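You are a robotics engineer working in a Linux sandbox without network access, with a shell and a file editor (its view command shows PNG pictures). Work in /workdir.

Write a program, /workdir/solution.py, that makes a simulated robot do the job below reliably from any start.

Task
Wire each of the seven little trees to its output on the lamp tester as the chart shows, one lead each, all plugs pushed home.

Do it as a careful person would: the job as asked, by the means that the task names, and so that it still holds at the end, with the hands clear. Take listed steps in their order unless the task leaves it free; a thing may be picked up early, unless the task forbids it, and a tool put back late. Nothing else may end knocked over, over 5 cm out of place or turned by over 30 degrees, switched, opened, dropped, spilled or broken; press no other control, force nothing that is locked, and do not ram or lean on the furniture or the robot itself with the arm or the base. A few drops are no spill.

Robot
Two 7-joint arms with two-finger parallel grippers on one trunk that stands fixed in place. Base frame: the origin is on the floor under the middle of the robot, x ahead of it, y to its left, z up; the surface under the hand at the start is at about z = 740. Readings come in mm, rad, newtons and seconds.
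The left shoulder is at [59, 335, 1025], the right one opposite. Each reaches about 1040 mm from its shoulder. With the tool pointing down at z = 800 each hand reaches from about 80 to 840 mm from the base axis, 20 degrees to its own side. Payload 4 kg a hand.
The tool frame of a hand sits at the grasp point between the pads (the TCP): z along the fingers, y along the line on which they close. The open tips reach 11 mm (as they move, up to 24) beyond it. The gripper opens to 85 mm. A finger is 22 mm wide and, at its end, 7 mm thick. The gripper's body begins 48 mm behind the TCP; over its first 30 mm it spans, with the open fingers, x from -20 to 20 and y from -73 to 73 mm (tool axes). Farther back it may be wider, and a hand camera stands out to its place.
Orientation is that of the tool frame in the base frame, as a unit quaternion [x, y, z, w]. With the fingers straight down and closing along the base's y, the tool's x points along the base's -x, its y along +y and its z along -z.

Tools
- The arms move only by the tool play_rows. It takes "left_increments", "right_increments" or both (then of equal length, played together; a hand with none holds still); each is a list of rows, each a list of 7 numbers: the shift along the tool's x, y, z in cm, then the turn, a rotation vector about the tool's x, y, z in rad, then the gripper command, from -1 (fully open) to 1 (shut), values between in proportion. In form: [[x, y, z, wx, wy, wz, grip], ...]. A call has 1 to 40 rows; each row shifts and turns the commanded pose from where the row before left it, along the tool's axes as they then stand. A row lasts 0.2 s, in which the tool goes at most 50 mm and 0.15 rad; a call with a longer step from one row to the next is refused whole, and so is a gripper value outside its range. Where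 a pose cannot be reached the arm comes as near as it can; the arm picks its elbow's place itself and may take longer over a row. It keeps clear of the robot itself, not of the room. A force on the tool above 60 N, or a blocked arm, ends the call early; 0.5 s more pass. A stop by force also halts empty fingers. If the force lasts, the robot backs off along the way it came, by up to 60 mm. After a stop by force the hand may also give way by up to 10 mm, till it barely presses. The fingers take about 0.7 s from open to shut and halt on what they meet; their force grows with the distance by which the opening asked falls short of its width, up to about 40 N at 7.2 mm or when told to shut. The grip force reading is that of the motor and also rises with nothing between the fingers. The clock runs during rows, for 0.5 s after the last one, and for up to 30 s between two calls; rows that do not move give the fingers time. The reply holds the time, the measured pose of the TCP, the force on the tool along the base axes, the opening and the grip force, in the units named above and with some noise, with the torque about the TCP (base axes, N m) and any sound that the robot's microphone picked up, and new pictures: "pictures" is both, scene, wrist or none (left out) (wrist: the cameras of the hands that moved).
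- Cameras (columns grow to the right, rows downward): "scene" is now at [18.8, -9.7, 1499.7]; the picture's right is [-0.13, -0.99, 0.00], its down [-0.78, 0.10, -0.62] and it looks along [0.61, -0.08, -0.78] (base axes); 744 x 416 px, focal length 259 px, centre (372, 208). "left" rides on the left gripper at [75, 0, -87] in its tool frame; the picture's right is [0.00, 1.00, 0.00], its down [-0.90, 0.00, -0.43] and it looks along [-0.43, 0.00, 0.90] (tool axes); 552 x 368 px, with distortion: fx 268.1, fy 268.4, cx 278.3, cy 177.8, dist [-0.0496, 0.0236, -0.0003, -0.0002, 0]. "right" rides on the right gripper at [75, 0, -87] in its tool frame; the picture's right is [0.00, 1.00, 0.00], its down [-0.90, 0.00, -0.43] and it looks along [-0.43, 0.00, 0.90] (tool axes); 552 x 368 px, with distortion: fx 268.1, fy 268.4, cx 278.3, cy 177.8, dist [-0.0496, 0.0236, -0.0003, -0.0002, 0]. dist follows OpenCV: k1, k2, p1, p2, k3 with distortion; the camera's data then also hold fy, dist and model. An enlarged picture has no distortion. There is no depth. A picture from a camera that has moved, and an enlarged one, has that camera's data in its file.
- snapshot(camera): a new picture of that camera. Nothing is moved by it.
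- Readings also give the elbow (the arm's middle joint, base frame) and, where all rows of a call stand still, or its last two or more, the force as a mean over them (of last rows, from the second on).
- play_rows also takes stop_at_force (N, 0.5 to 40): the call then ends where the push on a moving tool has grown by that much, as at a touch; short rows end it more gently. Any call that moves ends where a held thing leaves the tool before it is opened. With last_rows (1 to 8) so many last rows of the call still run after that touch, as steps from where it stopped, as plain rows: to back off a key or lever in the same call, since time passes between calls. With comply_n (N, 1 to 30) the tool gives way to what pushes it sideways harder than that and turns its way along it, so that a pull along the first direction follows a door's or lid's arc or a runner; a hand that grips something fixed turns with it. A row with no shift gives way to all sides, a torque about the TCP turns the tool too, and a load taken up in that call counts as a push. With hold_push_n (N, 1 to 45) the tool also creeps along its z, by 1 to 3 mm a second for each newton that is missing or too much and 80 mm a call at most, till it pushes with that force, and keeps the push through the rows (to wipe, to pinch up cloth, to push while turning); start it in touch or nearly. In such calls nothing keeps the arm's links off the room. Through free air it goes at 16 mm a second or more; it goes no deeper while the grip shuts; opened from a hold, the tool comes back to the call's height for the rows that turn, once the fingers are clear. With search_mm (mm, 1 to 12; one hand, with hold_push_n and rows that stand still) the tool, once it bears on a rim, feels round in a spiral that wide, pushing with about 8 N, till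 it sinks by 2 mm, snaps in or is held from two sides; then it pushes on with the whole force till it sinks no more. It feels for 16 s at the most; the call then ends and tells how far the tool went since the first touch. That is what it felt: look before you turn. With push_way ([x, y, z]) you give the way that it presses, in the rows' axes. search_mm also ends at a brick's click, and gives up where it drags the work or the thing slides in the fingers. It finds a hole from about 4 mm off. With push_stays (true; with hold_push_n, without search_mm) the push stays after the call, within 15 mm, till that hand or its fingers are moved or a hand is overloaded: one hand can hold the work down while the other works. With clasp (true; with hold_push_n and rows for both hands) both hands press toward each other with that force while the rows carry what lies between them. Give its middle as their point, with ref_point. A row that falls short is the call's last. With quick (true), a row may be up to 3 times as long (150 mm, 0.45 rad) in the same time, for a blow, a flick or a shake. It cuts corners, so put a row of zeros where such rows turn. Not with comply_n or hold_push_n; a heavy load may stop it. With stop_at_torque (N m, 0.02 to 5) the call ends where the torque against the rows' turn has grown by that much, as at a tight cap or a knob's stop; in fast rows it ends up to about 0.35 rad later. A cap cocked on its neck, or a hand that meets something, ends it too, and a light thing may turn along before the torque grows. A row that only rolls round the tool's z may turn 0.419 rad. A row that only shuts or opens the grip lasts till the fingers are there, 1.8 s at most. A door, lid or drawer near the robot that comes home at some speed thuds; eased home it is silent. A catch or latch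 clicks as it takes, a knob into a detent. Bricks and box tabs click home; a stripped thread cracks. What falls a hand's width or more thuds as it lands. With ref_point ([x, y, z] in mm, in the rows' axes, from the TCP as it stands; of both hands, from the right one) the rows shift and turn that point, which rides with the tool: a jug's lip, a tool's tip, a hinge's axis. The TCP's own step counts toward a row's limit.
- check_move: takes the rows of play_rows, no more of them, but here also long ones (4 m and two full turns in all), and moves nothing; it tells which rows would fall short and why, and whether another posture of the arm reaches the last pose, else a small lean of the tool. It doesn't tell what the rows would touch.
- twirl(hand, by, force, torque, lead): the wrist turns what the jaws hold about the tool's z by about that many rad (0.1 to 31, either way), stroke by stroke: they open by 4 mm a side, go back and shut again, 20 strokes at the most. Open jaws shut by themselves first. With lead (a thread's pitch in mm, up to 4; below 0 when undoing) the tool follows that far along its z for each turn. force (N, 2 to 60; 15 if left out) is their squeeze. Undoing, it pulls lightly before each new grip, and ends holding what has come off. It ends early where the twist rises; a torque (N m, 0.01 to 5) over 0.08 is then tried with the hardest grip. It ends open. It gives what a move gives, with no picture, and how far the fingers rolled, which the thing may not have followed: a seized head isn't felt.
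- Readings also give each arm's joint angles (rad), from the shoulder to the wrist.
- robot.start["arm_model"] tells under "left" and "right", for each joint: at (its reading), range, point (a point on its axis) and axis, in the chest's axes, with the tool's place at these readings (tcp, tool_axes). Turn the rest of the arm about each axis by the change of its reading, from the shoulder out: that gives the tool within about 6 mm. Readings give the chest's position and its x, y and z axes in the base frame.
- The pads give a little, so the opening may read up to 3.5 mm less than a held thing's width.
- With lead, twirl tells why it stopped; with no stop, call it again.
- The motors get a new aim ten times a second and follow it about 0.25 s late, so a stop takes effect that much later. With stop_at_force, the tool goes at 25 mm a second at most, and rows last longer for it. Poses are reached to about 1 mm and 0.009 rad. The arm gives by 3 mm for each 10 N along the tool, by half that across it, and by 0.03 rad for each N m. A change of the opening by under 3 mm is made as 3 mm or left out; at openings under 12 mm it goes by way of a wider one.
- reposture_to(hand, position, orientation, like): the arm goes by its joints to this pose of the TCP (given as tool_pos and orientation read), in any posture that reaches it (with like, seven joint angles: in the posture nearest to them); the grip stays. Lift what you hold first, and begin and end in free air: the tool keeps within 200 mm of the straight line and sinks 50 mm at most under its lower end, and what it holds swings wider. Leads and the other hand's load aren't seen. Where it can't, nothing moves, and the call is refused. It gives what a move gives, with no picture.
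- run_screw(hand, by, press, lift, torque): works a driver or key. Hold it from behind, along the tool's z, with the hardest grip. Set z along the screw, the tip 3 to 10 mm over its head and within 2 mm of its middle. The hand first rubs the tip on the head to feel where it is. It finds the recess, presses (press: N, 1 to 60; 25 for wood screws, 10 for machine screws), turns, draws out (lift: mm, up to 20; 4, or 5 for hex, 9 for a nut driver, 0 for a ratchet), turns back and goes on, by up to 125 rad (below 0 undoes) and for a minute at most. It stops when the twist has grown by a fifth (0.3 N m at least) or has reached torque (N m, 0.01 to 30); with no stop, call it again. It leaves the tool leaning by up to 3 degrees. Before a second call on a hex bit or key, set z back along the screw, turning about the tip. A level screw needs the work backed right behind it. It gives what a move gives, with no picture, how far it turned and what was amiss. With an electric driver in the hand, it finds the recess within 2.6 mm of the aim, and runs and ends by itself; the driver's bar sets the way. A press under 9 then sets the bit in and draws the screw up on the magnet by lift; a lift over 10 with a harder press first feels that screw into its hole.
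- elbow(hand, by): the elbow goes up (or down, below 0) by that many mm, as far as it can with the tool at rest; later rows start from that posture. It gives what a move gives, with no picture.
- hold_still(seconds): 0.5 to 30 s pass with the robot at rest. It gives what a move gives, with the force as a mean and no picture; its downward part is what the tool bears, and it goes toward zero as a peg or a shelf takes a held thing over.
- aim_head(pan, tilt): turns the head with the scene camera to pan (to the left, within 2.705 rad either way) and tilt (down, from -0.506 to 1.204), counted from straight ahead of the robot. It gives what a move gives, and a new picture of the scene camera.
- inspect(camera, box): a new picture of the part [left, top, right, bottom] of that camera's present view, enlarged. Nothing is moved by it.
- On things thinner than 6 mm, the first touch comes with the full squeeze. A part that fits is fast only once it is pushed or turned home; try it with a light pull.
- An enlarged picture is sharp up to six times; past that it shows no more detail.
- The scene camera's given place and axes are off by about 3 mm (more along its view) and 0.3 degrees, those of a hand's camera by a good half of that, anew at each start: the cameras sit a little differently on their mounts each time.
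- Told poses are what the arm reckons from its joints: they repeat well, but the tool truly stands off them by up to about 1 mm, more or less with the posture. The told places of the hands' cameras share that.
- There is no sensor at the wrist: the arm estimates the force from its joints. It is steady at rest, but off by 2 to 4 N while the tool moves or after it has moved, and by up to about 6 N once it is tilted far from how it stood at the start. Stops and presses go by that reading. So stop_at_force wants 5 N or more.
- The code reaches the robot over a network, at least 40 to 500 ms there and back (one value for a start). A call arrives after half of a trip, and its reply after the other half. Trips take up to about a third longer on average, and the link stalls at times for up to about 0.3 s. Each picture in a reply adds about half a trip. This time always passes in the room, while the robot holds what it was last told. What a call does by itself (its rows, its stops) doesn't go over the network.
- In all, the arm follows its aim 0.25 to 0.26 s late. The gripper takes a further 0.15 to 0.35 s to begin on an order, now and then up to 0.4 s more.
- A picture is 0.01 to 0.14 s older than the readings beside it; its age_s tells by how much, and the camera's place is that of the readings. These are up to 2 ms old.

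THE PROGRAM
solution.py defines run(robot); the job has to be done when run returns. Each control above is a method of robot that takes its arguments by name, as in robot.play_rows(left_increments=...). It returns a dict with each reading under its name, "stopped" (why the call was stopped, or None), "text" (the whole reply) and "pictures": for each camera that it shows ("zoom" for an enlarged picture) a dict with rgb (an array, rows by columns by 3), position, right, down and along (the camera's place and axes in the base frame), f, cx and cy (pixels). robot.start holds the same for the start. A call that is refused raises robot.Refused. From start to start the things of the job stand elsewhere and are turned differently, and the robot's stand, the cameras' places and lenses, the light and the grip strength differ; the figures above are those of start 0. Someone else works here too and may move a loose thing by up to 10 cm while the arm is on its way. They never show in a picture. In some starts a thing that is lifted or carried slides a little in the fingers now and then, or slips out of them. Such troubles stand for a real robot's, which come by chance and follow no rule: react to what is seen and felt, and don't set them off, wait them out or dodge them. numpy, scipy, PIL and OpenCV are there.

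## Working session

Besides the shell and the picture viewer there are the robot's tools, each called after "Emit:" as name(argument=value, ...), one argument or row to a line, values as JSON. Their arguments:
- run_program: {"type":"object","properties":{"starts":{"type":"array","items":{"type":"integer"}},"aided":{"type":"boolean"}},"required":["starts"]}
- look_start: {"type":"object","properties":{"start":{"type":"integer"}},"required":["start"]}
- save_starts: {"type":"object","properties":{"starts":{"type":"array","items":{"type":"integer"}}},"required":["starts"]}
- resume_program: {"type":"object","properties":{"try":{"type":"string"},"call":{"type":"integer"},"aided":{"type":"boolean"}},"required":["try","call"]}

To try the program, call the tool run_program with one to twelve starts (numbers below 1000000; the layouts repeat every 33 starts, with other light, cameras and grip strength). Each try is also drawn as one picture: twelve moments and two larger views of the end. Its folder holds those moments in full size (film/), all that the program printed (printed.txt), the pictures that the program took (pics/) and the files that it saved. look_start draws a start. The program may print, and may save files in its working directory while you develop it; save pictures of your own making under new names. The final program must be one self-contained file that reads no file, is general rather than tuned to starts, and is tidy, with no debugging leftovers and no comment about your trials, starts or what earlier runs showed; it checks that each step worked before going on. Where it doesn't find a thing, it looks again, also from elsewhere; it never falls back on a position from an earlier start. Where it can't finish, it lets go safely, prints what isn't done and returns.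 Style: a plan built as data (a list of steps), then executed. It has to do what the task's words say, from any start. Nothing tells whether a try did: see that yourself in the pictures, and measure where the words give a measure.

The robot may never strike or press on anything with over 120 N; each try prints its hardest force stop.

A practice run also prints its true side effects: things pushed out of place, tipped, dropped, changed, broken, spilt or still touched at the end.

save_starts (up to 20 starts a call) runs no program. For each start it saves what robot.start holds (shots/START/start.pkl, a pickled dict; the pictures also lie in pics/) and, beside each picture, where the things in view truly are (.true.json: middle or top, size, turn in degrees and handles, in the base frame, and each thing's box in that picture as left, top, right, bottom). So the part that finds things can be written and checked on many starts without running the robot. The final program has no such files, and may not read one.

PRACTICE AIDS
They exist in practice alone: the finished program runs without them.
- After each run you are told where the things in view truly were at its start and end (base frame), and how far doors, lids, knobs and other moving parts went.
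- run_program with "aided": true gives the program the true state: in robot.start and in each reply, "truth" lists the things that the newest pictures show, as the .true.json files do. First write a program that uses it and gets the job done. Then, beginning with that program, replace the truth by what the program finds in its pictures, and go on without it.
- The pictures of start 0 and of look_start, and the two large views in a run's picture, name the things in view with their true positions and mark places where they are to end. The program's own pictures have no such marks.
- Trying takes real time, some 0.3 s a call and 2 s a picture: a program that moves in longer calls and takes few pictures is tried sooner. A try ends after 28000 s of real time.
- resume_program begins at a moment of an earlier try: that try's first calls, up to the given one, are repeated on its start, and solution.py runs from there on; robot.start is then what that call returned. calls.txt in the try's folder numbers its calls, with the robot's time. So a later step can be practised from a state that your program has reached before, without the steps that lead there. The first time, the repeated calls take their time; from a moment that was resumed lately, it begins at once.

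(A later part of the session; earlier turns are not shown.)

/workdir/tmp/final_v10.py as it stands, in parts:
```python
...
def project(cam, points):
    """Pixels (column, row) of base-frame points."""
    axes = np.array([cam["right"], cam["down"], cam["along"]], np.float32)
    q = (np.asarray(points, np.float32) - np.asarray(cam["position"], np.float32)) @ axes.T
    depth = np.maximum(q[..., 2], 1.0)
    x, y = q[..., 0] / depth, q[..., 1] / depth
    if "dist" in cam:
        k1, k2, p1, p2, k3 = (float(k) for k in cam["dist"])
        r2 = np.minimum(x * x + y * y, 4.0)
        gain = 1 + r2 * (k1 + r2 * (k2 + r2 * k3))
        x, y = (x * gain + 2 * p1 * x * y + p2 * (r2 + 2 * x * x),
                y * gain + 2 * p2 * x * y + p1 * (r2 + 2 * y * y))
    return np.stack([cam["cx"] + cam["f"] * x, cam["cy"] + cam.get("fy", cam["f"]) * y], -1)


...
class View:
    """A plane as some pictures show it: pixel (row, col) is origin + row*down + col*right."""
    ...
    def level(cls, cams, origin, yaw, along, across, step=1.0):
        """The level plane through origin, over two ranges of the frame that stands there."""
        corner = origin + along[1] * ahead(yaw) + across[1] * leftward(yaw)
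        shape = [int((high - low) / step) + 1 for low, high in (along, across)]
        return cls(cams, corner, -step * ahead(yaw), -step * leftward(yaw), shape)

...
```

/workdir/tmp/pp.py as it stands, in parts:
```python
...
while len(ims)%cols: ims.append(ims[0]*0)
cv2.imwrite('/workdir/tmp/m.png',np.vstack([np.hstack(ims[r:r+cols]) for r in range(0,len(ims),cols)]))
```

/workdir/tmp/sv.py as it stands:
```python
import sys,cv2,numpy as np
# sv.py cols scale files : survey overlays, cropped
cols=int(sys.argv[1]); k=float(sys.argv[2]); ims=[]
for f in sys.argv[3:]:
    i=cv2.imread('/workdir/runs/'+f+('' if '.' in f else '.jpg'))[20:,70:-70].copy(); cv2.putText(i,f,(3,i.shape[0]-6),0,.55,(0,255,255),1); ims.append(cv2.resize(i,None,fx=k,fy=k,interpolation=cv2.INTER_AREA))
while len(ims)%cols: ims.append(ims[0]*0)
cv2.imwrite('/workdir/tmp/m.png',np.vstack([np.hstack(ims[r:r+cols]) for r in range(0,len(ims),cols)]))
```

```bash
cd /workdir; ls runs/048_start111/pics | tail -6; cat > tmp/endpics.py <<'X'
import sys,glob,json,cv2,numpy as np,importlib.util
spec=importlib.util.spec_from_file_location('sol','/workdir/tmp/final_v10.py'); sol=importlib.util.module_from_spec(spec); sys.modules['sol']=sol; spec.loader.exec_module(sol)
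ims=[]
for d in sys.argv[2:]:
    fs=sorted(glob.glob(f'/workdir/runs/{d}/pics/*zoom*.png'))[-2:]
    cams=[]
    for f in fs:
        c=json.load(open(f[:-4]+'.json')); c['rgb']=cv2.imread(f); cams.append(c)
    c=cams[0]; eye=np.array(c['position']); al=np.array(c['along'])
    h,w=c['rgb'].shape[:2]
    ray=al+np.array(c['down'])*(h*.42-c['cy'])/c['f']
    x=(eye+ray*(747-eye[2])/ray[2])[0]
    v=sol.View.level(cams,np.array([x,-20,747.]),0.0,(-250,230),(-490,490),1.25)
    im=np.ascontiguousarray(v.rgb.clip(0,255).astype(np.uint8)); cv2.putText(im,d,(4,im.shape[0]-6),0,.6,(0,255,255),2); ims.append(im)
cols=int(sys.argv[1])
while len(ims)%cols: ims.append(ims[0]*0)
cv2.imwrite('/workdir/tmp/m.png',np.vstack([np.hstack(ims[r:r+cols]) for r in range(0,len(ims),cols)]))
X
python tmp/endpics.py 2 048_start{66,67,101,102,103,105} && cp tmp/m.png tmp/m1.png; python tmp/endpics.py 2 048_start{75,111,113,114,115,116} && cp tmp/m.png tmp/m2.png
```

```text
435_right.json
435_right.png
447_zoom.json
447_zoom.png
448_zoom.json
448_zoom.png
```

View /workdir/tmp/m1.png

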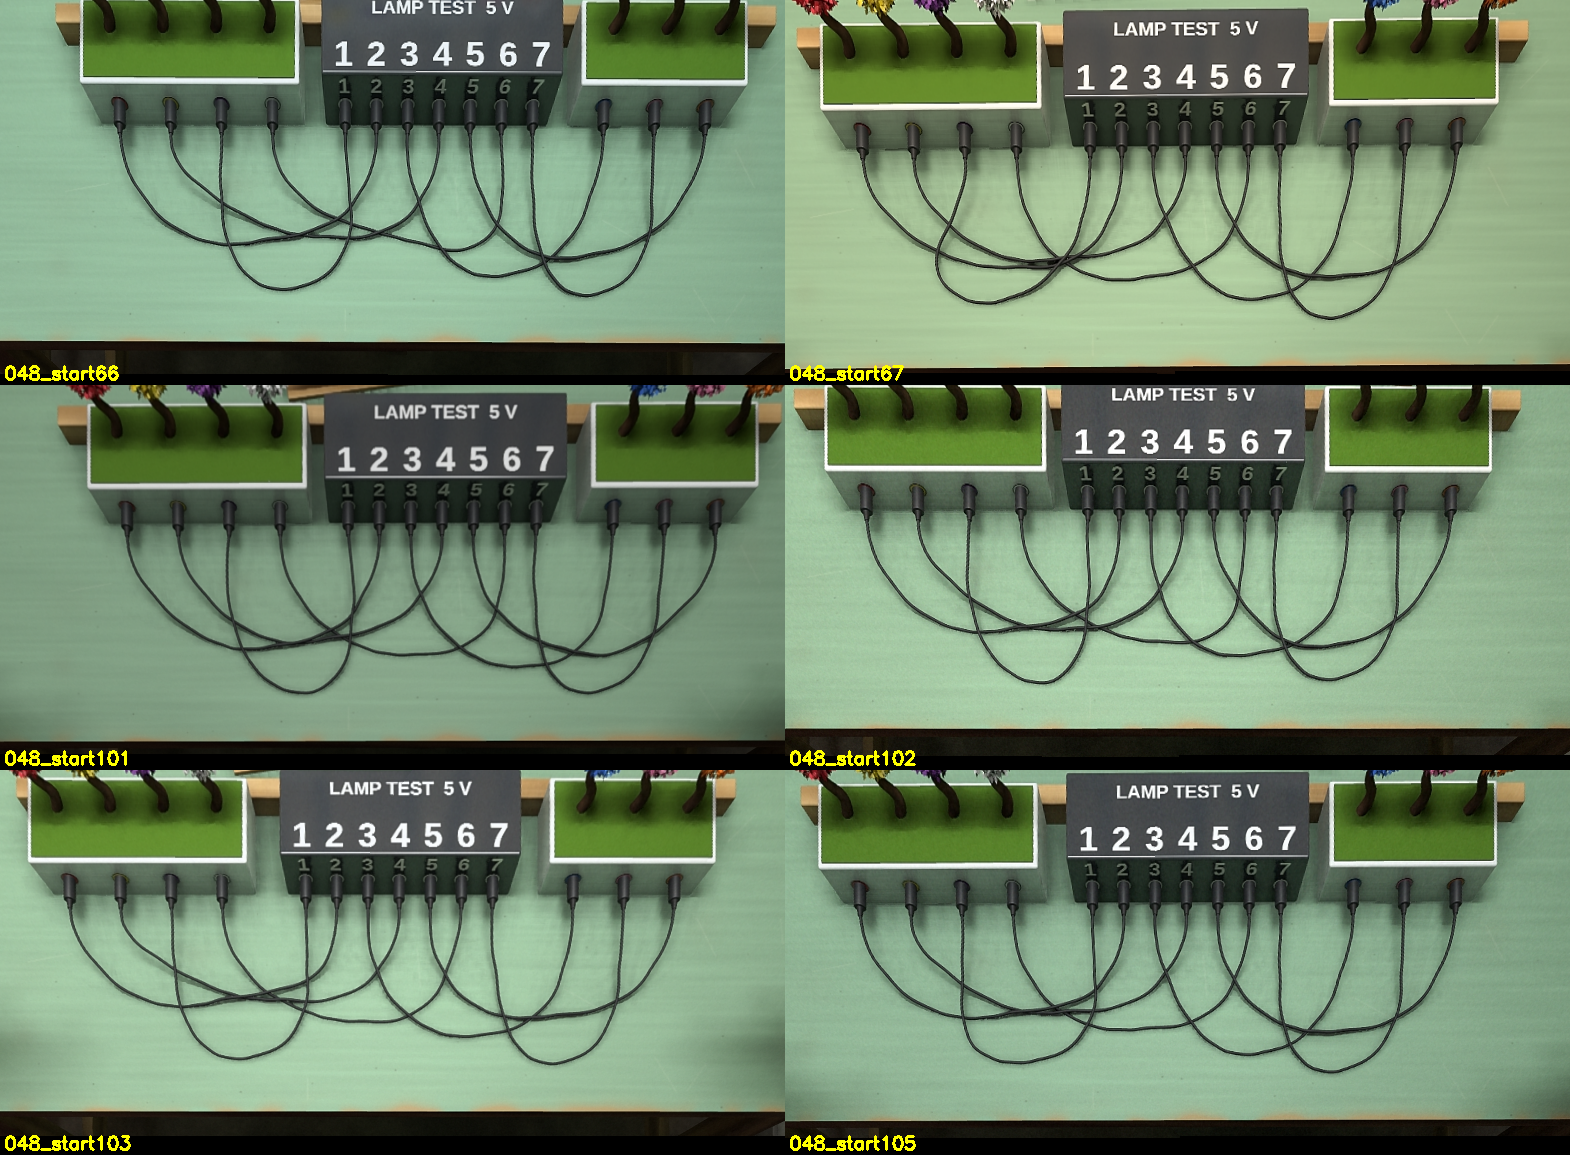

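View /workdir/tmp/m2.png

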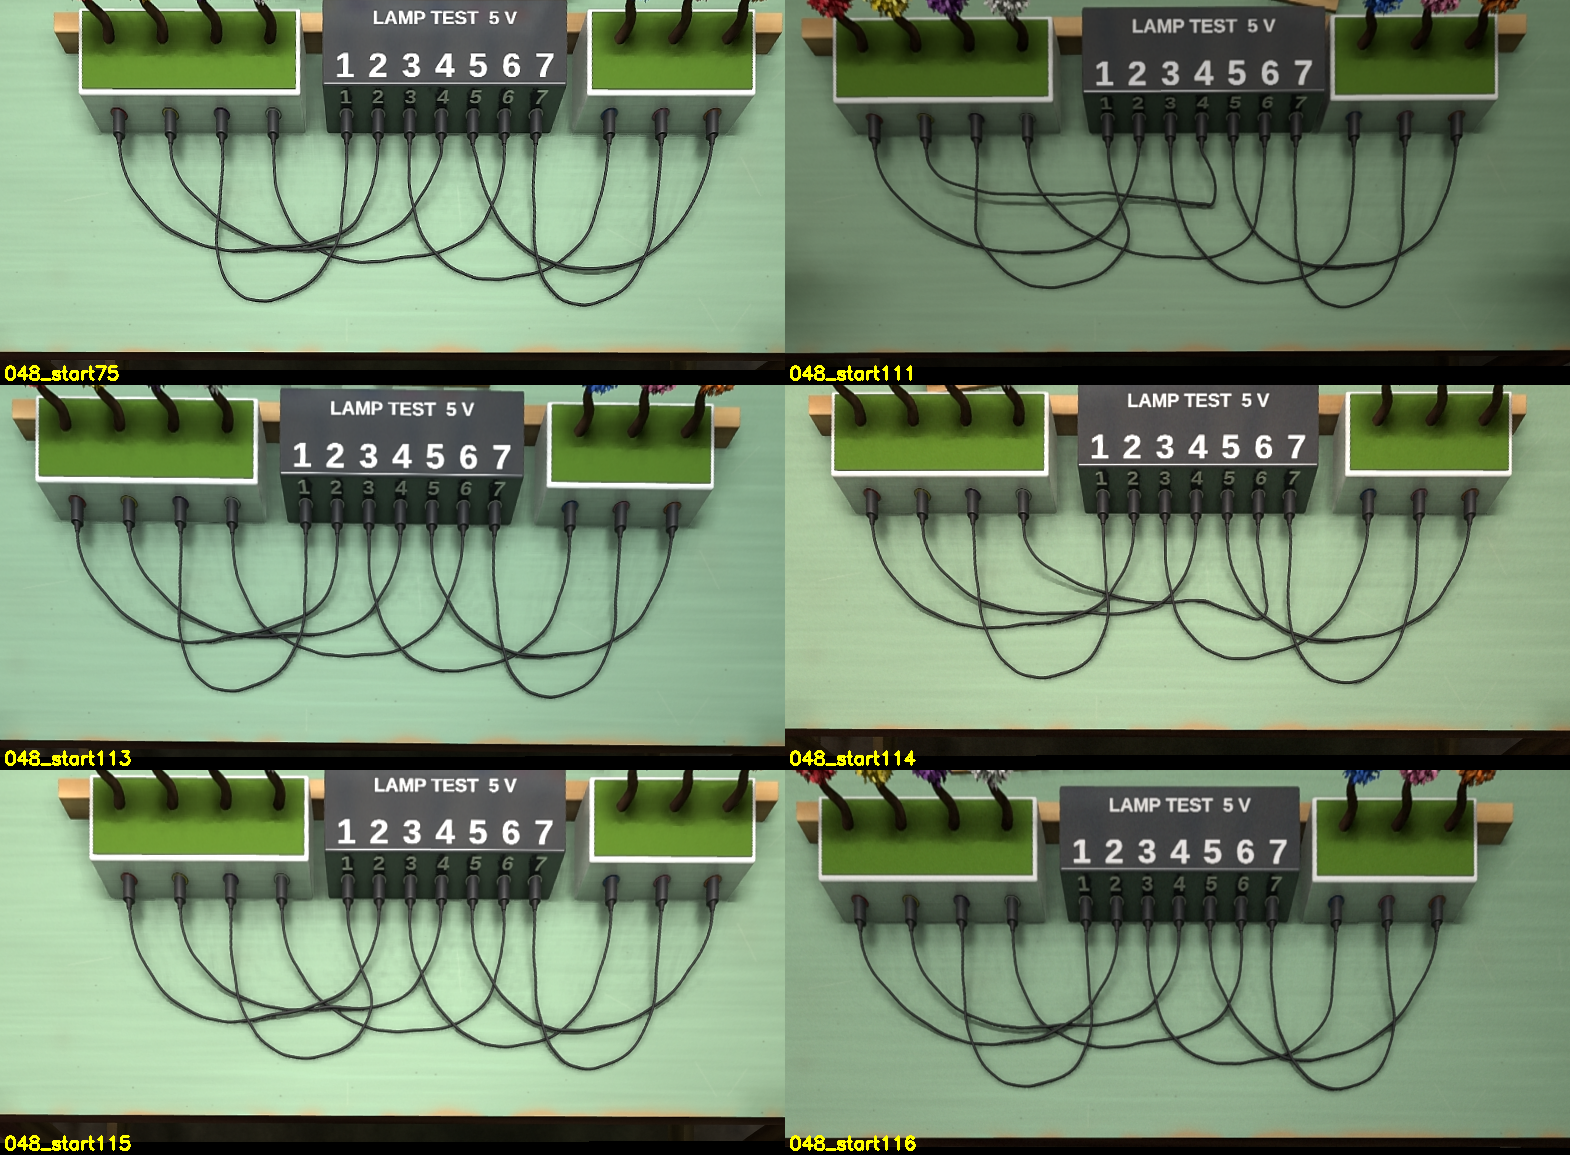

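Emit:
run_program(
  starts=[118,119,121,89,91,92,126,94,95,96,97,176],
)

```text
start 118: the program ran to its end; ended at 952 s after 364 calls; force stops 0; side effects: none; picture: runs/049_start118/film.png
truly, at the start (base frame, mm): test lead middle [523.0, -99.0, 743.0]; lead plug middle [503.0, 144.0, 747.0], turned -176.0 degrees; lead plug middle [544.0, -342.0, 747.0], turned 5.0 degrees; test lead middle [509.0, -240.0, 742.0]; lead plug middle [502.0, 4.0, 747.0], turned -179.0 degrees; lead plug middle [519.0, -483.0, 747.0], turned 3.0 degrees; test lead middle [579.0, -107.0, 743.0]; lead plug middle [563.0, 136.0, 747.0], turned 4.0 degrees; lead plug middle [592.0, -351.0, 747.0], turned -177.0 degrees; test lead middle [557.0, -207.0, 743.0]; lead plug middle [551.0, 37.0, 747.0], turned 2.0 degrees; lead plug middle [561.0, -451.0, 747.0], turned -179.0 degrees; test lead middle [590.0, 42.0, 742.0]; lead plug middle [585.0, 286.0, 747.0], turned -179.0 degrees; lead plug middle [597.0, -202.0, 747.0], turned 2.0 degrees; test lead middle [640.0, -189.0, 743.0]
truly, at the end (base frame, mm): test lead middle [563.0, 58.0, 751.0]; lead plug middle [687.0, -15.0, 770.0], turned -88.0 degrees; lead plug middle [687.0, 143.0, 770.0], turned 92.0 degrees; test lead middle [560.0, -313.0, 753.0]; lead plug middle [687.0, -384.0, 770.0], turned 83.0 degrees; lead plug middle [687.0, -243.0, 770.0], turned -92.0 degrees; test lead middle [582.0, -66.0, 750.0]; lead plug middle [687.0, -205.0, 770.0], turned -90.0 degrees; lead plug middle [687.0, 80.0, 770.0], turned -90.0 degrees; test lead middle [570.0, -202.0, 752.0]; lead plug middle [687.0, -322.0, 770.0], turned -88.0 degrees; lead plug middle [687.0, -91.0, 770.0], turned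 -91.0 degrees; test lead middle [596.0, 31.0, 752.0]; lead plug middle [687.0, -129.0, 770.0], turned -89.0 degrees; lead plug middle [687.0, 204.0, 770.0], turned -91.0 degrees; test lead middle [577.0, -304.0, 755.0]
All seven trees are wired.

start 119: the program ran to its end; ended at 1540 s after 635 calls; force stops 0; side effects: none; picture: runs/049_start119/film.png
truly, at the start (base frame, mm): test lead middle [641.0, 216.0, 743.0]; lead plug middle [643.0, 459.0, 747.0], turned 1.0 degrees; lead plug middle [598.0, -22.0, 747.0], turned 163.0 degrees; test lead middle [658.0, 8.0, 742.0]; lead plug middle [669.0, 251.0, 747.0], turned 177.0 degrees; lead plug middle [648.0, -236.0, 747.0], turned -2.0 degrees; test lead middle [582.0, 93.0, 743.0]; lead plug middle [572.0, 336.0, 747.0], turned 3.0 degrees; lead plug middle [590.0, -151.0, 747.0], turned -179.0 degrees; test lead middle [604.0, -120.0, 743.0]; lead plug middle [612.0, 124.0, 747.0], turned -2.0 degrees; lead plug middle [594.0, -364.0, 747.0], turned 177.0 degrees; test lead middle [563.0, 20.0, 742.0]; lead plug middle [556.0, 264.0, 747.0], turned -179.0 degrees; lead plug middle [571.0, -224.0, 747.0], turned 2.0 degrees; test lead middle [668.0, -141.0, 743.0]
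truly, at the end (base frame, mm): test lead middle [590.0, 144.0, 753.0]; lead plug middle [674.0, 30.0, 770.0], turned -80.0 degrees; test lead middle [642.0, 178.0, 753.0]; lead plug middle [680.0, -7.0, 770.0], turned -74.0 degrees; lead plug middle [737.0, 360.0, 770.0], turned -92.0 degrees; test lead middle [649.0, 106.0, 756.0]; lead plug middle [694.0, -82.0, 770.0], turned -80.0 degrees; lead plug middle [737.0, 298.0, 770.0], turned -90.0 degrees; test lead middle [642.0, -77.0, 747.0]; lead plug middle [616.0, 102.0, 747.0], turned -26.0 degrees; lead plug middle [671.0, -235.0, 770.0], turned -144.0 degrees; test lead middle [629.0, -190.0, 761.0]; lead plug middle [687.0, -45.0, 770.0], turned -78.0 degrees; lead plug middle [676.0, -152.0, 747.0], turned -141.0 degrees; test lead middle [529.0, -175.0, 759.0]; lead plug middle [570.0, -306.0, 770.0], turned -145.0 degrees
the lead is caught or has slipped
push a plug home into socket 5 of the tester: the lead is caught or has slipped
push a plug home into socket 5 of the tester: the lead is caught or has slipped
push a plug home into socket 5 of the tester: the lead is caught or has slipped
push a plug home into socket 5 of the tester: the lead is caught or has slipped
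push a plug home into socket 7 of the tester: the lead is caught or has slipped
push a plug home into socket 7 of the tester: no unused lead is to be seen
push a plug home into socket 7 of the tester: no unused lead is to be seen
push a plug home into socket 7 of the tester: the lead is caught or has slipped
push a plug home into socket 7 of the tester: the lead is caught or has slipped
push a plug home into socket 7 of the tester: no unused lead is to be seen
push a plug home into socket 7 of the tester: no unused lead is to be seen
push a plug home into socket 7 of the tester: no unused lead is to be seen
push a plug home into socket 2 of the short trough: no unused lead is to be seen
push a plug home into socket 2 of the short trough: no unused lead is to be seen
push a plug home into socket 2 of the short trough: the lead is caught or has slipped
push a plug home into socket 2 of the short trough: no unused lead is to be seen
push a plug home into socket 2 of the short trough: no unused lead is to be seen
push a plug home into socket 2 of the short trough: no unused lead is to be seen
push a plug home into socket 2 of the short trough: no unused lead is to be seen
push a plug home into socket 2 of the short trough: no unused lead is to be seen
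push a plug home into socket 7 of the tester: no unused lead is to be seen
push a plug home into socket 7 of the tester: no unused lead is to be seen
push a plug home into socket 7 of the tester: no unused lead is to be seen
push a plug home into socket 7 of the tester: no unused lead is to be seen
push a plug home into socket 7 of the tester: no unused lead is to be seen
push a plug home into socket 7 of the tester: no unused lead is to be seen
look at the table: the short trough is not to be seen
look at the table: the short trough is not to be seen
look at the table: the short trough is not to be seen
look at the table: the short trough is not to be seen
look at the table: the short trough is not to be seen
Not done: set the tester against the rail
Not done: push a plug home into socket 7 of the tester
Not done: push a plug home into socket 2 of the short trough

start 121: the program ran to its end; ended at 1294 s after 525 calls; force stops 0; side effects: none; picture: runs/049_start121/film.png
truly, at the start (base frame, mm): test lead middle [433.0, 72.0, 743.0]; lead plug middle [432.0, 316.0, 747.0], turned 180.0 degrees; lead plug middle [435.0, -172.0, 747.0], turned 1.0 degrees; test lead middle [455.0, -98.0, 742.0]; lead plug middle [437.0, 145.0, 747.0], turned -176.0 degrees; lead plug middle [474.0, -341.0, 747.0], turned 5.0 degrees; test lead middle [490.0, 45.0, 743.0]; lead plug middle [506.0, 289.0, 747.0], turned -3.0 degrees; lead plug middle [472.0, -198.0, 747.0], turned 175.0 degrees; test lead middle [609.0, -39.0, 756.0]; lead plug middle [678.0, 180.0, 807.0], turned -23.0 degrees; lead plug middle [592.0, -277.0, 747.0], turned -179.0 degrees; test lead middle [556.0, 47.0, 742.0]; lead plug middle [565.0, 291.0, 747.0], turned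 177.0 degrees; lead plug middle [548.0, -196.0, 747.0], turned -1.0 degrees; test lead middle [577.0, -104.0, 743.0]
truly, at the end (base frame, mm): test lead middle [513.0, 163.0, 752.0]; lead plug middle [637.0, 74.0, 770.0], turned 89.0 degrees; lead plug middle [637.0, 237.0, 770.0], turned 91.0 degrees; test lead middle [519.0, -119.0, 752.0]; lead plug middle [637.0, -238.0, 770.0], turned 89.0 degrees; lead plug middle [637.0, -2.0, 770.0], turned 91.0 degrees; test lead middle [531.0, 26.0, 752.0]; lead plug middle [637.0, -116.0, 770.0], turned -87.0 degrees; lead plug middle [637.0, 174.0, 770.0], turned -93.0 degrees; test lead middle [535.0, -191.0, 764.0]; lead plug middle [637.0, -154.0, 770.0], turned 89.0 degrees; lead plug middle [637.0, -300.0, 770.0], turned -89.0 degrees; test lead middle [554.0, 112.0, 754.0]; lead plug middle [637.0, -40.0, 770.0], turned 89.0 degrees; lead plug middle [637.0, 298.0, 770.0], turned 91.0 degrees; test lead middle [527.0, -218.0, 755.0]
push a plug home into socket 3 of the tester: the lead is caught or has slipped
push a plug home into socket 3 of the tester: the plug has not snapped home
push a plug home into socket 3 of the tester: the fingers did not close on the plug alone
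push a plug home into socket 3 of the tester: the fingers could not slide to the plug
push a plug home into socket 2 of the short trough: the pin did not find socket 2 of the short trough
push a plug home into socket 2 of the short trough: the fingers did not close on one cord
All seven trees are wired.

start 89: the program ran to its end; ended at 946 s after 372 calls; force stops 0; side effects: none; picture: runs/049_start89/film.png
truly, at the start (base frame, mm): test lead middle [486.0, -59.0, 743.0]; lead plug middle [497.0, 185.0, 747.0], turned 177.0 degrees; lead plug middle [476.0, -302.0, 747.0], turned -2.0 degrees; test lead middle [457.0, -175.0, 742.0]; lead plug middle [449.0, 69.0, 747.0], turned -179.0 degrees; lead plug middle [465.0, -419.0, 747.0], turned 2.0 degrees; test lead middle [540.0, -25.0, 744.0]; lead plug middle [546.0, 219.0, 747.0], turned -2.0 degrees; lead plug middle [529.0, -268.0, 747.0], turned -172.0 degrees; test lead middle [536.0, -146.0, 743.0]; lead plug middle [512.0, 95.0, 747.0], turned 4.0 degrees; lead plug middle [571.0, -386.0, 747.0], turned -174.0 degrees; test lead middle [616.0, 35.0, 744.0]; lead plug middle [621.0, 278.0, 747.0], turned 178.0 degrees; lead plug middle [670.0, -196.0, 747.0], turned 30.0 degrees; test lead middle [621.0, -226.0, 743.0]
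truly, at the end (base frame, mm): test lead middle [562.0, 68.0, 752.0]; lead plug middle [687.0, -9.0, 770.0], turned -89.0 degrees; lead plug middle [687.0, 138.0, 770.0], turned 104.0 degrees; test lead middle [561.0, -315.0, 752.0]; lead plug middle [687.0, -391.0, 770.0], turned 88.0 degrees; lead plug middle [687.0, -237.0, 770.0], turned 91.0 degrees; test lead middle [580.0, -60.0, 750.0]; lead plug middle [686.0, -199.0, 770.0], turned -90.0 degrees; lead plug middle [687.0, 76.0, 770.0], turned -90.0 degrees; test lead middle [590.0, 32.0, 752.0]; lead plug middle [687.0, -123.0, 770.0], turned -90.0 degrees; lead plug middle [687.0, 200.0, 770.0], turned -90.0 degrees; test lead middle [584.0, 104.0, 752.0]; lead plug middle [687.0, -47.0, 770.0], turned -85.0 degrees; lead plug middle [687.0, 262.0, 770.0], turned 92.0 degrees; test lead middle [580.0, -310.0, 752.0]
All seven trees are wired.

start 91: the program ran to its end; ended at 972 s after 353 calls; force stops 0; side effects: none; picture: runs/049_start91/film.png
truly, at the start (base frame, mm): test lead middle [299.0, 96.0, 743.0]; lead plug middle [300.0, 340.0, 747.0], turned 179.0 degrees; lead plug middle [300.0, -148.0, 747.0], turned 1.0 degrees; test lead middle [366.0, -25.0, 743.0]; lead plug middle [363.0, 219.0, 747.0], turned -3.0 degrees; lead plug middle [368.0, -269.0, 747.0], turned 180.0 degrees; test lead middle [373.0, 121.0, 743.0]; lead plug middle [362.0, 364.0, 747.0], turned 3.0 degrees; lead plug middle [374.0, -124.0, 747.0], turned 179.0 degrees; test lead middle [417.0, -124.0, 743.0]; lead plug middle [416.0, 120.0, 747.0], turned 1.0 degrees; lead plug middle [416.0, -368.0, 747.0], turned 179.0 degrees; test lead middle [399.0, 52.0, 742.0]; lead plug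 middle [412.0, 296.0, 747.0], turned 176.0 degrees; lead plug middle [387.0, -192.0, 747.0], turned -3.0 degrees; test lead middle [520.0, -23.0, 743.0]
truly, at the end (base frame, mm): test lead middle [412.0, -216.0, 751.0]; lead plug middle [537.0, -292.0, 770.0], turned 87.0 degrees; lead plug middle [537.0, -143.0, 770.0], turned 93.0 degrees; test lead middle [414.0, 184.0, 752.0]; lead plug middle [537.0, 85.0, 770.0], turned 86.0 degrees; lead plug middle [537.0, 237.0, 770.0], turned 91.0 degrees; test lead middle [436.0, 201.0, 751.0]; lead plug middle [537.0, 47.0, 770.0], turned 86.0 degrees; lead plug middle [537.0, 361.0, 770.0], turned 117.0 degrees; test lead middle [430.0, -206.0, 751.0]; lead plug middle [537.0, -354.0, 770.0], turned 78.0 degrees; lead plug middle [537.0, -67.0, 770.0], turned -91.0 degrees; test lead middle [428.0, 31.0, 749.0]; lead plug middle [537.0, -105.0, 770.0], turned 89.0 degrees; lead plug middle [537.0, 175.0, 770.0], turned 91.0 degrees; test lead middle [421.0, -115.0, 750.0]
All seven trees are wired.

start 92: the program ran to its end; ended at 979 s after 366 calls; force stops 0; side effects: none; picture: runs/049_start92/film.png
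truly, at the start (base frame, mm): test lead middle [364.0, 159.0, 743.0]; lead plug middle [408.0, 399.0, 747.0], turned 169.0 degrees; lead plug middle [321.0, -81.0, 747.0], turned -10.0 degrees; test lead middle [309.0, -33.0, 742.0]; lead plug middle [305.0, 211.0, 747.0], turned -179.0 degrees; lead plug middle [315.0, -277.0, 747.0], turned 2.0 degrees; test lead middle [447.0, 12.0, 743.0]; lead plug middle [489.0, 251.0, 747.0], turned 179.0 degrees; lead plug middle [420.0, -228.0, 747.0], turned 1.0 degrees; test lead middle [396.0, -140.0, 743.0]; lead plug middle [413.0, 103.0, 747.0], turned -4.0 degrees; lead plug middle [377.0, -384.0, 747.0], turned 175.0 degrees; test lead middle [447.0, 84.0, 742.0]; lead plug middle [453.0, 328.0, 747.0], turned 179.0 degrees; lead plug middle [445.0, -159.0, 747.0], turned -1.0 degrees; test lead middle [515.0, -202.0, 743.0]
truly, at the end (base frame, mm): test lead middle [440.0, 134.0, 750.0]; lead plug middle [537.0, -28.0, 770.0], turned 89.0 degrees; lead plug middle [537.0, 298.0, 770.0], turned 92.0 degrees; test lead middle [412.0, 158.0, 751.0]; lead plug middle [537.0, 86.0, 770.0], turned 90.0 degrees; lead plug middle [537.0, 237.0, 770.0], turned 92.0 degrees; test lead middle [430.0, 30.0, 750.0]; lead plug middle [537.0, -104.0, 770.0], turned 89.0 degrees; lead plug middle [537.0, 175.0, 770.0], turned 91.0 degrees; test lead middle [421.0, -112.0, 751.0]; lead plug middle [537.0, -230.0, 770.0], turned 89.0 degrees; lead plug middle [537.0, 10.0, 770.0], turned 91.0 degrees; test lead middle [429.0, -207.0, 752.0]; lead plug middle [537.0, -354.0, 770.0], turned 86.0 degrees; lead plug middle [537.0, -66.0, 770.0], turned -95.0 degrees; test lead middle [412.0, -223.0, 752.0]
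All seven trees are wired.

start 126: the program ran to its end; ended at 1031 s after 376 calls; force stops 0; side effects: none; picture: runs/049_start126/film.png
truly, at the start (base frame, mm): test lead middle [407.0, 33.0, 743.0]; lead plug middle [404.0, 277.0, 747.0], turned -180.0 degrees; lead plug middle [411.0, -211.0, 747.0], turned 1.0 degrees; test lead middle [437.0, -81.0, 742.0]; lead plug middle [448.0, 163.0, 747.0], turned 177.0 degrees; lead plug middle [428.0, -324.0, 747.0], turned -2.0 degrees; test lead middle [481.0, 34.0, 743.0]; lead plug middle [482.0, 278.0, 747.0], turned 0.0 degrees; lead plug middle [478.0, -210.0, 747.0], turned 179.0 degrees; test lead middle [519.0, -68.0, 743.0]; lead plug middle [510.0, 176.0, 747.0], turned 3.0 degrees; lead plug middle [526.0, -312.0, 747.0], turned -179.0 degrees; test lead middle [530.0, 36.0, 742.0]; lead plug middle [523.0, 280.0, 747.0], turned -179.0 degrees; lead plug middle [531.0, -208.0, 747.0], turned -4.0 degrees; test lead middle [551.0, -143.0, 743.0]
truly, at the end (base frame, mm): test lead middle [513.0, 106.0, 751.0]; lead plug middle [637.0, 36.0, 770.0], turned 90.0 degrees; lead plug middle [637.0, 190.0, 770.0], turned 91.0 degrees; test lead middle [511.0, -268.0, 752.0]; lead plug middle [637.0, -339.0, 770.0], turned 78.0 degrees; lead plug middle [637.0, -192.0, 770.0], turned -92.0 degrees; test lead middle [542.0, 82.0, 752.0]; lead plug middle [637.0, -78.0, 770.0], turned 88.0 degrees; lead plug middle [637.0, 252.0, 770.0], turned 93.0 degrees; test lead middle [531.0, -19.0, 749.0]; lead plug middle [637.0, -154.0, 770.0], turned -89.0 degrees; lead plug middle [637.0, 128.0, 770.0], turned -92.0 degrees; test lead middle [528.0, -255.0, 752.0]; lead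 plug middle [637.0, -400.0, 770.0], turned 85.0 degrees; lead plug middle [637.0, -116.0, 770.0], turned -91.0 degrees; test lead middle [520.0, -159.0, 753.0]
All seven trees are wired.

start 94: the program ran to its end; ended at 856 s after 349 calls; force stops 0; side effects: none; picture: runs/049_start94/film.png
truly, at the start (base frame, mm): test lead middle [357.0, 164.0, 742.0]; lead plug middle [384.0, 406.0, 747.0], turned 173.0 degrees; lead plug middle [332.0, -79.0, 747.0], turned -4.0 degrees; test lead middle [341.0, -168.0, 743.0]; lead plug middle [314.0, 70.0, 747.0], turned -154.0 degrees; lead plug middle [338.0, -412.0, 747.0], turned -1.0 degrees; test lead middle [459.0, 12.0, 743.0]; lead plug middle [466.0, 256.0, 747.0], turned -1.0 degrees; lead plug middle [450.0, -232.0, 747.0], turned 177.0 degrees; test lead middle [382.0, -70.0, 743.0]; lead plug middle [346.0, 172.0, 747.0], turned 3.0 degrees; lead plug middle [413.0, -311.0, 747.0], turned -173.0 degrees; test lead middle [446.0, 104.0, 742.0]; lead plug middle [450.0, 348.0, 747.0], turned 179.0 degrees; lead plug middle [444.0, -140.0, 747.0], turned 0.0 degrees; test lead middle [479.0, -158.0, 744.0]
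truly, at the end (base frame, mm): test lead middle [437.0, 201.0, 751.0]; lead plug middle [537.0, 48.0, 770.0], turned -84.0 degrees; lead plug middle [537.0, 361.0, 770.0], turned 91.0 degrees; test lead middle [428.0, -210.0, 752.0]; lead plug middle [537.0, -354.0, 770.0], turned 87.0 degrees; lead plug middle [537.0, -66.0, 770.0], turned 91.0 degrees; test lead middle [422.0, -115.0, 751.0]; lead plug middle [537.0, -230.0, 770.0], turned 89.0 degrees; lead plug middle [537.0, 10.0, 770.0], turned 94.0 degrees; test lead middle [412.0, 160.0, 754.0]; lead plug middle [537.0, 86.0, 770.0], turned -90.0 degrees; lead plug middle [537.0, 237.0, 770.0], turned -90.0 degrees; test lead middle [440.0, 133.0, 751.0]; lead plug middle [537.0, -28.0, 770.0], turned 83.0 degrees; lead plug middle [537.0, 299.0, 770.0], turned 91.0 degrees; test lead middle [413.0, -219.0, 751.0]
All seven trees are wired.

start 95: the program ran to its end; ended at 961 s after 362 calls; force stops 0; side effects: none; picture: runs/049_start95/film.png
truly, at the start (base frame, mm): test lead middle [402.0, 103.0, 743.0]; lead plug middle [403.0, 347.0, 747.0], turned 179.0 degrees; lead plug middle [403.0, -141.0, 747.0], turned 0.0 degrees; test lead middle [508.0, -77.0, 743.0]; lead plug middle [564.0, 160.0, 747.0], turned 172.0 degrees; lead plug middle [453.0, -315.0, 747.0], turned -13.0 degrees; test lead middle [434.0, 28.0, 743.0]; lead plug middle [459.0, 270.0, 747.0], turned -5.0 degrees; lead plug middle [408.0, -215.0, 747.0], turned 173.0 degrees; test lead middle [519.0, -233.0, 743.0]; lead plug middle [516.0, 11.0, 747.0], turned -8.0 degrees; lead plug middle [523.0, -477.0, 747.0], turned 180.0 degrees; test lead middle [547.0, 57.0, 742.0]; lead plug middle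 [555.0, 301.0, 747.0], turned 178.0 degrees; lead plug middle [543.0, -187.0, 747.0], turned -1.0 degrees; test lead middle [533.0, -130.0, 743.0]
truly, at the end (base frame, mm): test lead middle [511.0, 108.0, 752.0]; lead plug middle [637.0, 36.0, 770.0], turned 90.0 degrees; lead plug middle [637.0, 180.0, 770.0], turned 91.0 degrees; test lead middle [534.0, 144.0, 752.0]; lead plug middle [637.0, -2.0, 770.0], turned 89.0 degrees; lead plug middle [637.0, 303.0, 770.0], turned 91.0 degrees; test lead middle [528.0, -27.0, 750.0]; lead plug middle [637.0, -154.0, 770.0], turned -89.0 degrees; lead plug middle [637.0, 117.0, 770.0], turned -94.0 degrees; test lead middle [512.0, -267.0, 752.0]; lead plug middle [637.0, -346.0, 770.0], turned 81.0 degrees; lead plug middle [637.0, -192.0, 770.0], turned 91.0 degrees; test lead middle [530.0, -261.0, 752.0]; lead plug middle [637.0, -408.0, 770.0], turned 87.0 degrees; lead plug middle [637.0, -116.0, 770.0], turned 91.0 degrees; test lead middle [522.0, -167.0, 751.0]
All seven trees are wired.

start 96: the program ran to its end; ended at 979 s after 362 calls; force stops 0; side effects: none; picture: runs/049_start96/film.png
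truly, at the start (base frame, mm): test lead middle [468.0, 12.0, 744.0]; lead plug middle [431.0, 251.0, 747.0], turned 20.0 degrees; lead plug middle [471.0, -232.0, 747.0], turned -179.0 degrees; test lead middle [432.0, -155.0, 742.0]; lead plug middle [455.0, 88.0, 747.0], turned -178.0 degrees; lead plug middle [404.0, -397.0, 747.0], turned -5.0 degrees; test lead middle [441.0, 82.0, 743.0]; lead plug middle [473.0, 324.0, 747.0], turned -3.0 degrees; lead plug middle [377.0, -150.0, 747.0], turned 151.0 degrees; test lead middle [495.0, -118.0, 743.0]; lead plug middle [517.0, 125.0, 747.0], turned -5.0 degrees; lead plug middle [471.0, -361.0, 747.0], turned 174.0 degrees; test lead middle [540.0, 37.0, 742.0]; lead plug middle [538.0, 281.0, 747.0], turned 180.0 degrees; lead plug middle [543.0, -207.0, 747.0], turned 1.0 degrees; test lead middle [574.0, -45.0, 743.0]
truly, at the end (base frame, mm): test lead middle [512.0, 159.0, 752.0]; lead plug middle [637.0, 86.0, 770.0], turned -89.0 degrees; lead plug middle [637.0, 237.0, 770.0], turned 111.0 degrees; test lead middle [512.0, -226.0, 751.0]; lead plug middle [637.0, -304.0, 770.0], turned 85.0 degrees; lead plug middle [637.0, -142.0, 770.0], turned -91.0 degrees; test lead middle [529.0, 25.0, 749.0]; lead plug middle [637.0, -104.0, 770.0], turned -89.0 degrees; lead plug middle [637.0, 175.0, 770.0], turned 94.0 degrees; test lead middle [533.0, -213.0, 752.0]; lead plug middle [637.0, -366.0, 770.0], turned -48.0 degrees; lead plug middle [637.0, -66.0, 770.0], turned -91.0 degrees; test lead middle [543.0, 125.0, 752.0]; lead plug middle [637.0, -28.0, 770.0], turned -87.0 degrees; lead plug middle [637.0, 299.0, 770.0], turned 96.0 degrees; test lead middle [524.0, -123.0, 751.0]
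All seven trees are wired.

start 97: the program ran to its end; ended at 954 s after 360 calls; force stops 0; side effects: none; picture: runs/049_start97/film.png
truly, at the start (base frame, mm): test lead middle [426.0, 143.0, 742.0]; lead plug middle [473.0, 382.0, 747.0], turned 170.0 degrees; lead plug middle [378.0, -95.0, 747.0], turned -9.0 degrees; test lead middle [401.0, -79.0, 743.0]; lead plug middle [375.0, 163.0, 747.0], turned 8.0 degrees; lead plug middle [402.0, -323.0, 747.0], turned 178.0 degrees; test lead middle [430.0, 81.0, 743.0]; lead plug middle [430.0, 324.0, 747.0], turned -2.0 degrees; lead plug middle [425.0, -163.0, 747.0], turned 179.0 degrees; test lead middle [471.0, -202.0, 743.0]; lead plug middle [468.0, 42.0, 747.0], turned 1.0 degrees; lead plug middle [472.0, -446.0, 747.0], turned 180.0 degrees; test lead middle [484.0, -5.0, 742.0]; lead plug middle [485.0, 239.0, 747.0], turned 179.0 degrees; lead plug middle [485.0, -249.0, 747.0], turned 1.0 degrees; test lead middle [563.0, -247.0, 743.0]
truly, at the end (base frame, mm): test lead middle [483.0, 151.0, 752.0]; lead plug middle [587.0, 3.0, 770.0], turned 89.0 degrees; lead plug middle [587.0, 306.0, 770.0], turned 91.0 degrees; test lead middle [479.0, -252.0, 751.0]; lead plug middle [587.0, -398.0, 770.0], turned 88.0 degrees; lead plug middle [587.0, -111.0, 770.0], turned 92.0 degrees; test lead middle [462.0, 121.0, 752.0]; lead plug middle [587.0, 41.0, 770.0], turned 90.0 degrees; lead plug middle [587.0, 182.0, 770.0], turned 92.0 degrees; test lead middle [471.0, -154.0, 751.0]; lead plug middle [587.0, -274.0, 770.0], turned -89.0 degrees; lead plug middle [587.0, -35.0, 770.0], turned -90.0 degrees; test lead middle [478.0, -13.0, 749.0]; lead plug middle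 [587.0, -149.0, 770.0], turned 83.0 degrees; lead plug middle [587.0, 120.0, 770.0], turned 91.0 degrees; test lead middle [463.0, -273.0, 752.0]
All seven trees are wired.

start 176: the program ran to its end; ended at 927 s after 371 calls; force stops 0; side effects: none; picture: runs/049_start176/film.png
truly, at the start (base frame, mm): test lead middle [427.0, 55.0, 743.0]; lead plug middle [436.0, 299.0, 747.0], turned 177.0 degrees; lead plug middle [420.0, -189.0, 747.0], turned -1.0 degrees; test lead middle [445.0, -118.0, 742.0]; lead plug middle [440.0, 126.0, 747.0], turned -179.0 degrees; lead plug middle [452.0, -362.0, 747.0], turned 2.0 degrees; test lead middle [489.0, 21.0, 743.0]; lead plug middle [497.0, 265.0, 747.0], turned -2.0 degrees; lead plug middle [479.0, -222.0, 747.0], turned 177.0 degrees; test lead middle [561.0, -82.0, 744.0]; lead plug middle [581.0, 147.0, 747.0], turned -160.0 degrees; lead plug middle [509.0, -311.0, 747.0], turned 8.0 degrees; test lead middle [538.0, -4.0, 744.0]; lead plug middle [565.0, 238.0, 747.0], turned 175.0 degrees; lead plug middle [514.0, -246.0, 747.0], turned -22.0 degrees; test lead middle [528.0, -121.0, 743.0]
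truly, at the end (base frame, mm): test lead middle [535.0, 154.0, 752.0]; lead plug middle [637.0, -2.0, 770.0], turned 88.0 degrees; lead plug middle [637.0, 310.0, 770.0], turned 93.0 degrees; test lead middle [526.0, -254.0, 751.0]; lead plug middle [637.0, -394.0, 770.0], turned 55.0 degrees; lead plug middle [637.0, -116.0, 770.0], turned -91.0 degrees; test lead middle [541.0, 82.0, 751.0]; lead plug middle [637.0, -78.0, 770.0], turned -89.0 degrees; lead plug middle [637.0, 248.0, 770.0], turned 94.0 degrees; test lead middle [512.0, 102.0, 756.0]; lead plug middle [637.0, 36.0, 770.0], turned -90.0 degrees; lead plug middle [637.0, 187.0, 770.0], turned -90.0 degrees; test lead middle [519.0, -155.0, 751.0]; lead plug middle [637.0, -270.0, 770.0], turned 88.0 degrees; lead plug middle [637.0, -40.0, 770.0], turned 92.0 degrees; test lead middle [545.0, -18.0, 761.0]
All seven trees are wired.
```

```bash
cd /workdir/tmp; cat replay.py | head -60; (timeout 550 python replay.py 049_start119 > r119.txt 2>&1 &) ; sleep 3; timeout 550 python replay.py 049_start121 > r121.txt 2>&1; sleep 5; tail -3 r119.txt r121.txt; ls ../runs/049_start119/*.jpg | xargs -n1 basename | tr '\n' ' '; head -12 ../runs/049_start119/printed.txt
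```

```text
# replay.py run : rebuild svNNN.pkl/.jpg from the pictures of a run of the final build
from off import *
exec(open('/workdir/src/z_debug.py').read().split('def _draw')[1].split('_survey, _pictures')[0].join(['def _draw','']))
core.LOG=lambda *a:None
for run in sys.argv[1:]:
    d='/workdir/runs/'+run; Z=sorted(glob.glob(d+'/pics/*_zoom.png')); num=lambda f:int(os.path.basename(f)[:3])
    class R(_R if False else object):
        start=pickle.load(open('/workdir/shots/0/start.pkl','rb'))
        class Refused(Exception): pass
        k=0
        def aim_head(s,**k): return {'pictures':{'scene':pic(d+'/pics/004_scene.png')}}
        def inspect(s,**k): s.k+=1; return {'pictures':{'zoom':pic(Z[s.k-1])}}
    r=R(); b=Bench(r)
    for h in b.hands: h.park=lambda:None
    b.find_things(); tp=b.table_pictures
    def keep(): b.cams=tp(); return b.cams
    b.table_pictures=keep
    while r.k<len(Z):
        for box in b.boxes: box.filled=set(range(box.count)); box.steady=True
        s=b.survey(); n=num(Z[r.k-1])-1
        for box in b.boxes: box.snapped=set(box.filled); box.steady=True
        im=_draw(s.view,s.plugs); cv2.imwrite(d+'/sv%03d.jpg'%n,im[:,:,::-1])
        pickle.dump(dict(cams=b.cams,boxes=[dict(vars(x)) for x in b.boxes],middle=b.middle,head=b.head,wired=[[(b.boxes.index(q.box),q.index) for q in w] for w in b.connections],hands=[(0,0.)]*2,err=vars(b.head_error)),open(d+'/sv%03d.pkl'%n,'wb'))
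        print(n,sum(len(x.filled) for x in b.boxes),len(s.plugs),end=' | ')
    print()
sv008.jpg sv018.jpg sv027.jpg sv038.jpg sv048.jpg sv057.jpg sv088.jpg sv113.jpg sv141.jpg sv165.jpg sv193.jpg sv216.jpg sv242.jpg sv265.jpg sv291.jpg sv306.jpg sv318.jpg sv340.jpg sv356.jpg sv374.jpg sv381.jpg sv398.jpg sv417.jpg sv437.jpg sv445.jpg sv452.jpg sv460.jpg sv480.jpg sv499.jpg sv526.jpg sv547.jpg sv564.jpg push a plug home into socket 5 of the tester: the lead is caught or has slipped
push a plug home into socket 5 of the tester: the lead is caught or has slipped
push a plug home into socket 5 of the tester: the lead is caught or has slipped
push a plug home into socket 5 of the tester: the lead is caught or has slipped
push a plug home into socket 5 of the tester: the lead is caught or has slipped
push a plug home into socket 5 of the tester: the lead is caught or has slipped
push a plug home into socket 7 of the tester: the lead is caught or has slipped
push a plug home into socket 7 of the tester: no unused lead is to be seen
push a plug home into socket 7 of the tester: no unused lead is to be seen
push a plug home into socket 7 of the tester: the lead is caught or has slipped
push a plug home into socket 7 of the tester: the lead is caught or has slipped
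push a plug home into socket 7 of the tester: no unused lead is to be seentail: option used in invalid context -- 3
```

View /workdir/runs/049_start119/film.png

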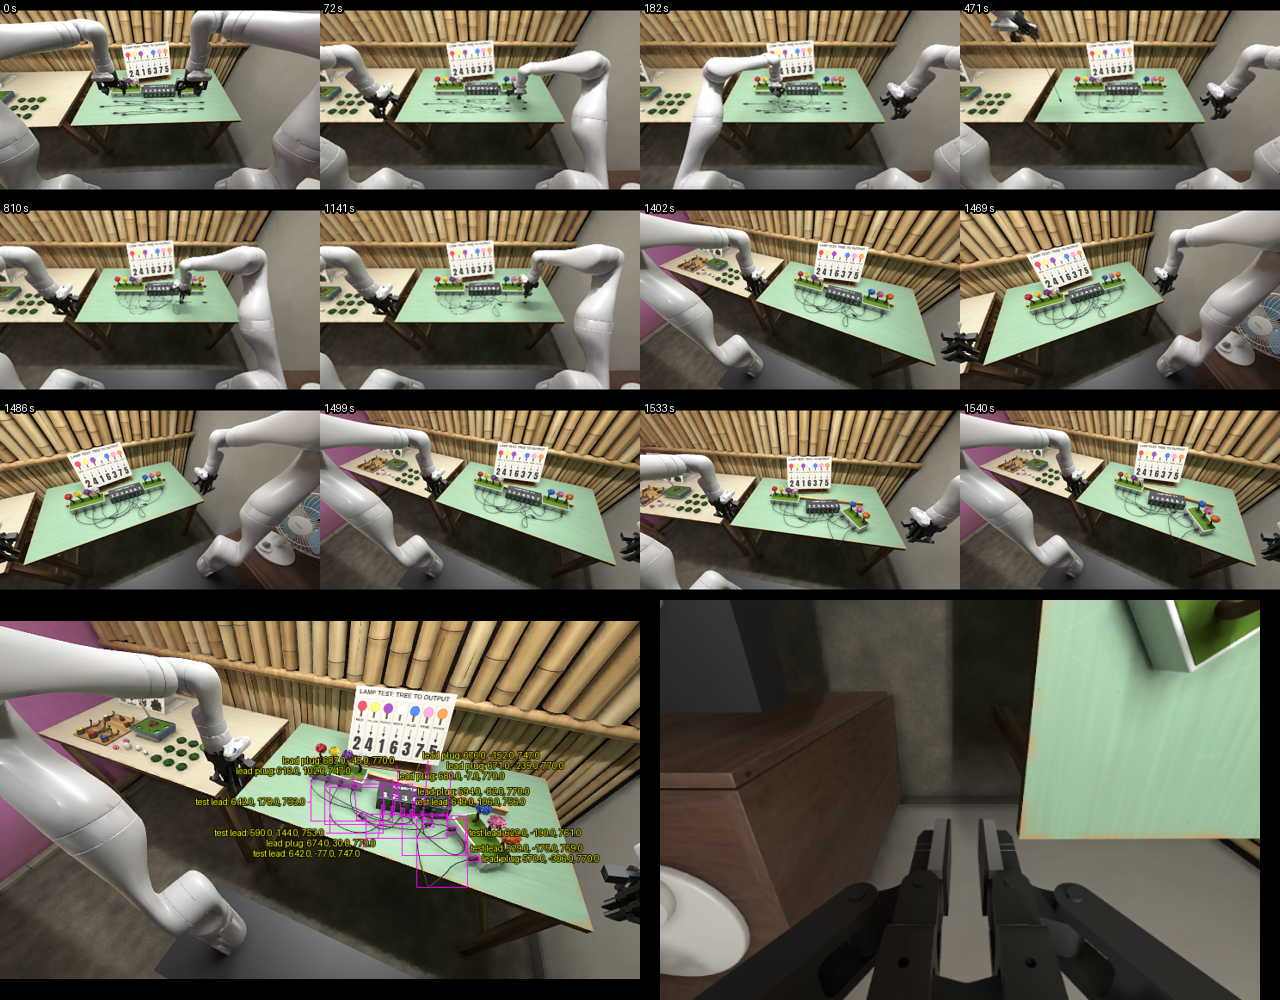

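```bash
cd /workdir/tmp; sleep 45; cat r119.txt | cut -c1-900; cat r121.txt| cut -c1-900; python sv.py 3 0.5 $(for n in 057 088 141 193 242 265 291 306 318 340 356 374 381 398 417; do echo 049_start119/sv$n; done)
```

```text
8 0 14 | 18 0 14 | 27 0 14 | 38 0 14 | 48 0 14 | 57 0 14 | 88 1 14 | 113 2 14 | 141 3 14 | 165 4 14 | 193 5 14 | 216 6 14 | 242 7 14 | 265 8 14 | 291 9 14 | 306 9 13 | 318 9 13 | 340 10 13 | 356 10 13 | 374 10 13 | 381 10 13 | 398 10 13 | 417 10 13 | 437 10 13 | 445 10 13 | 452 10 13 | 460 10 13 | 480 10 13 | 499 10 13 | 526 11 13 | 547 12 13 | 564 12 12 | 567 12 12 | 570 12 13 | 585 12 13 | 603 12 12 | 606 12 12 | 609 12 12 | 612 12 12 | 615 12 12 | 618 12 13 | 635 12 12 | 638 12 12 | 641 12 12 | 644 12 12 | 647 12 12 | 650 12 12 | 653 12 12 | 656 12 12 | 659 12 12 | 662 12 12 | 665 12 12 | 668 12 13 | Traceback (most recent call last):
  File "/workdir/tmp/replay.py", line 20, in <module>
    s=b.survey(); n=num(Z[r.k-1])-1
  File "/workdir/tmp/core.py", line 1335, in survey
    raise Mishap(f"the {box.name} is not to be seen")
core.Mishap: the short trough is not to be seen
8 0 13 | 19 0 13 | 28 0 13 | 38 0 13 | 47 0 13 | 79 1 13 | 104 2 13 | 136 3 13 | 159 4 13 | 187 5 13 | 210 6 13 | 236 7 13 | 259 8 13 | 275 8 14 | 283 8 14 | 290 8 14 | 316 8 13 | 328 8 13 | 339 8 13 | 364 9 14 | 376 9 14 | 398 10 14 | 423 11 14 | 445 12 14 | 457 12 14 | 482 13 14 | 501 13 14 | 512 13 14 | 522 13 14 | 534 13 14 | 545 13 14 | 581 14 14 | 
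```

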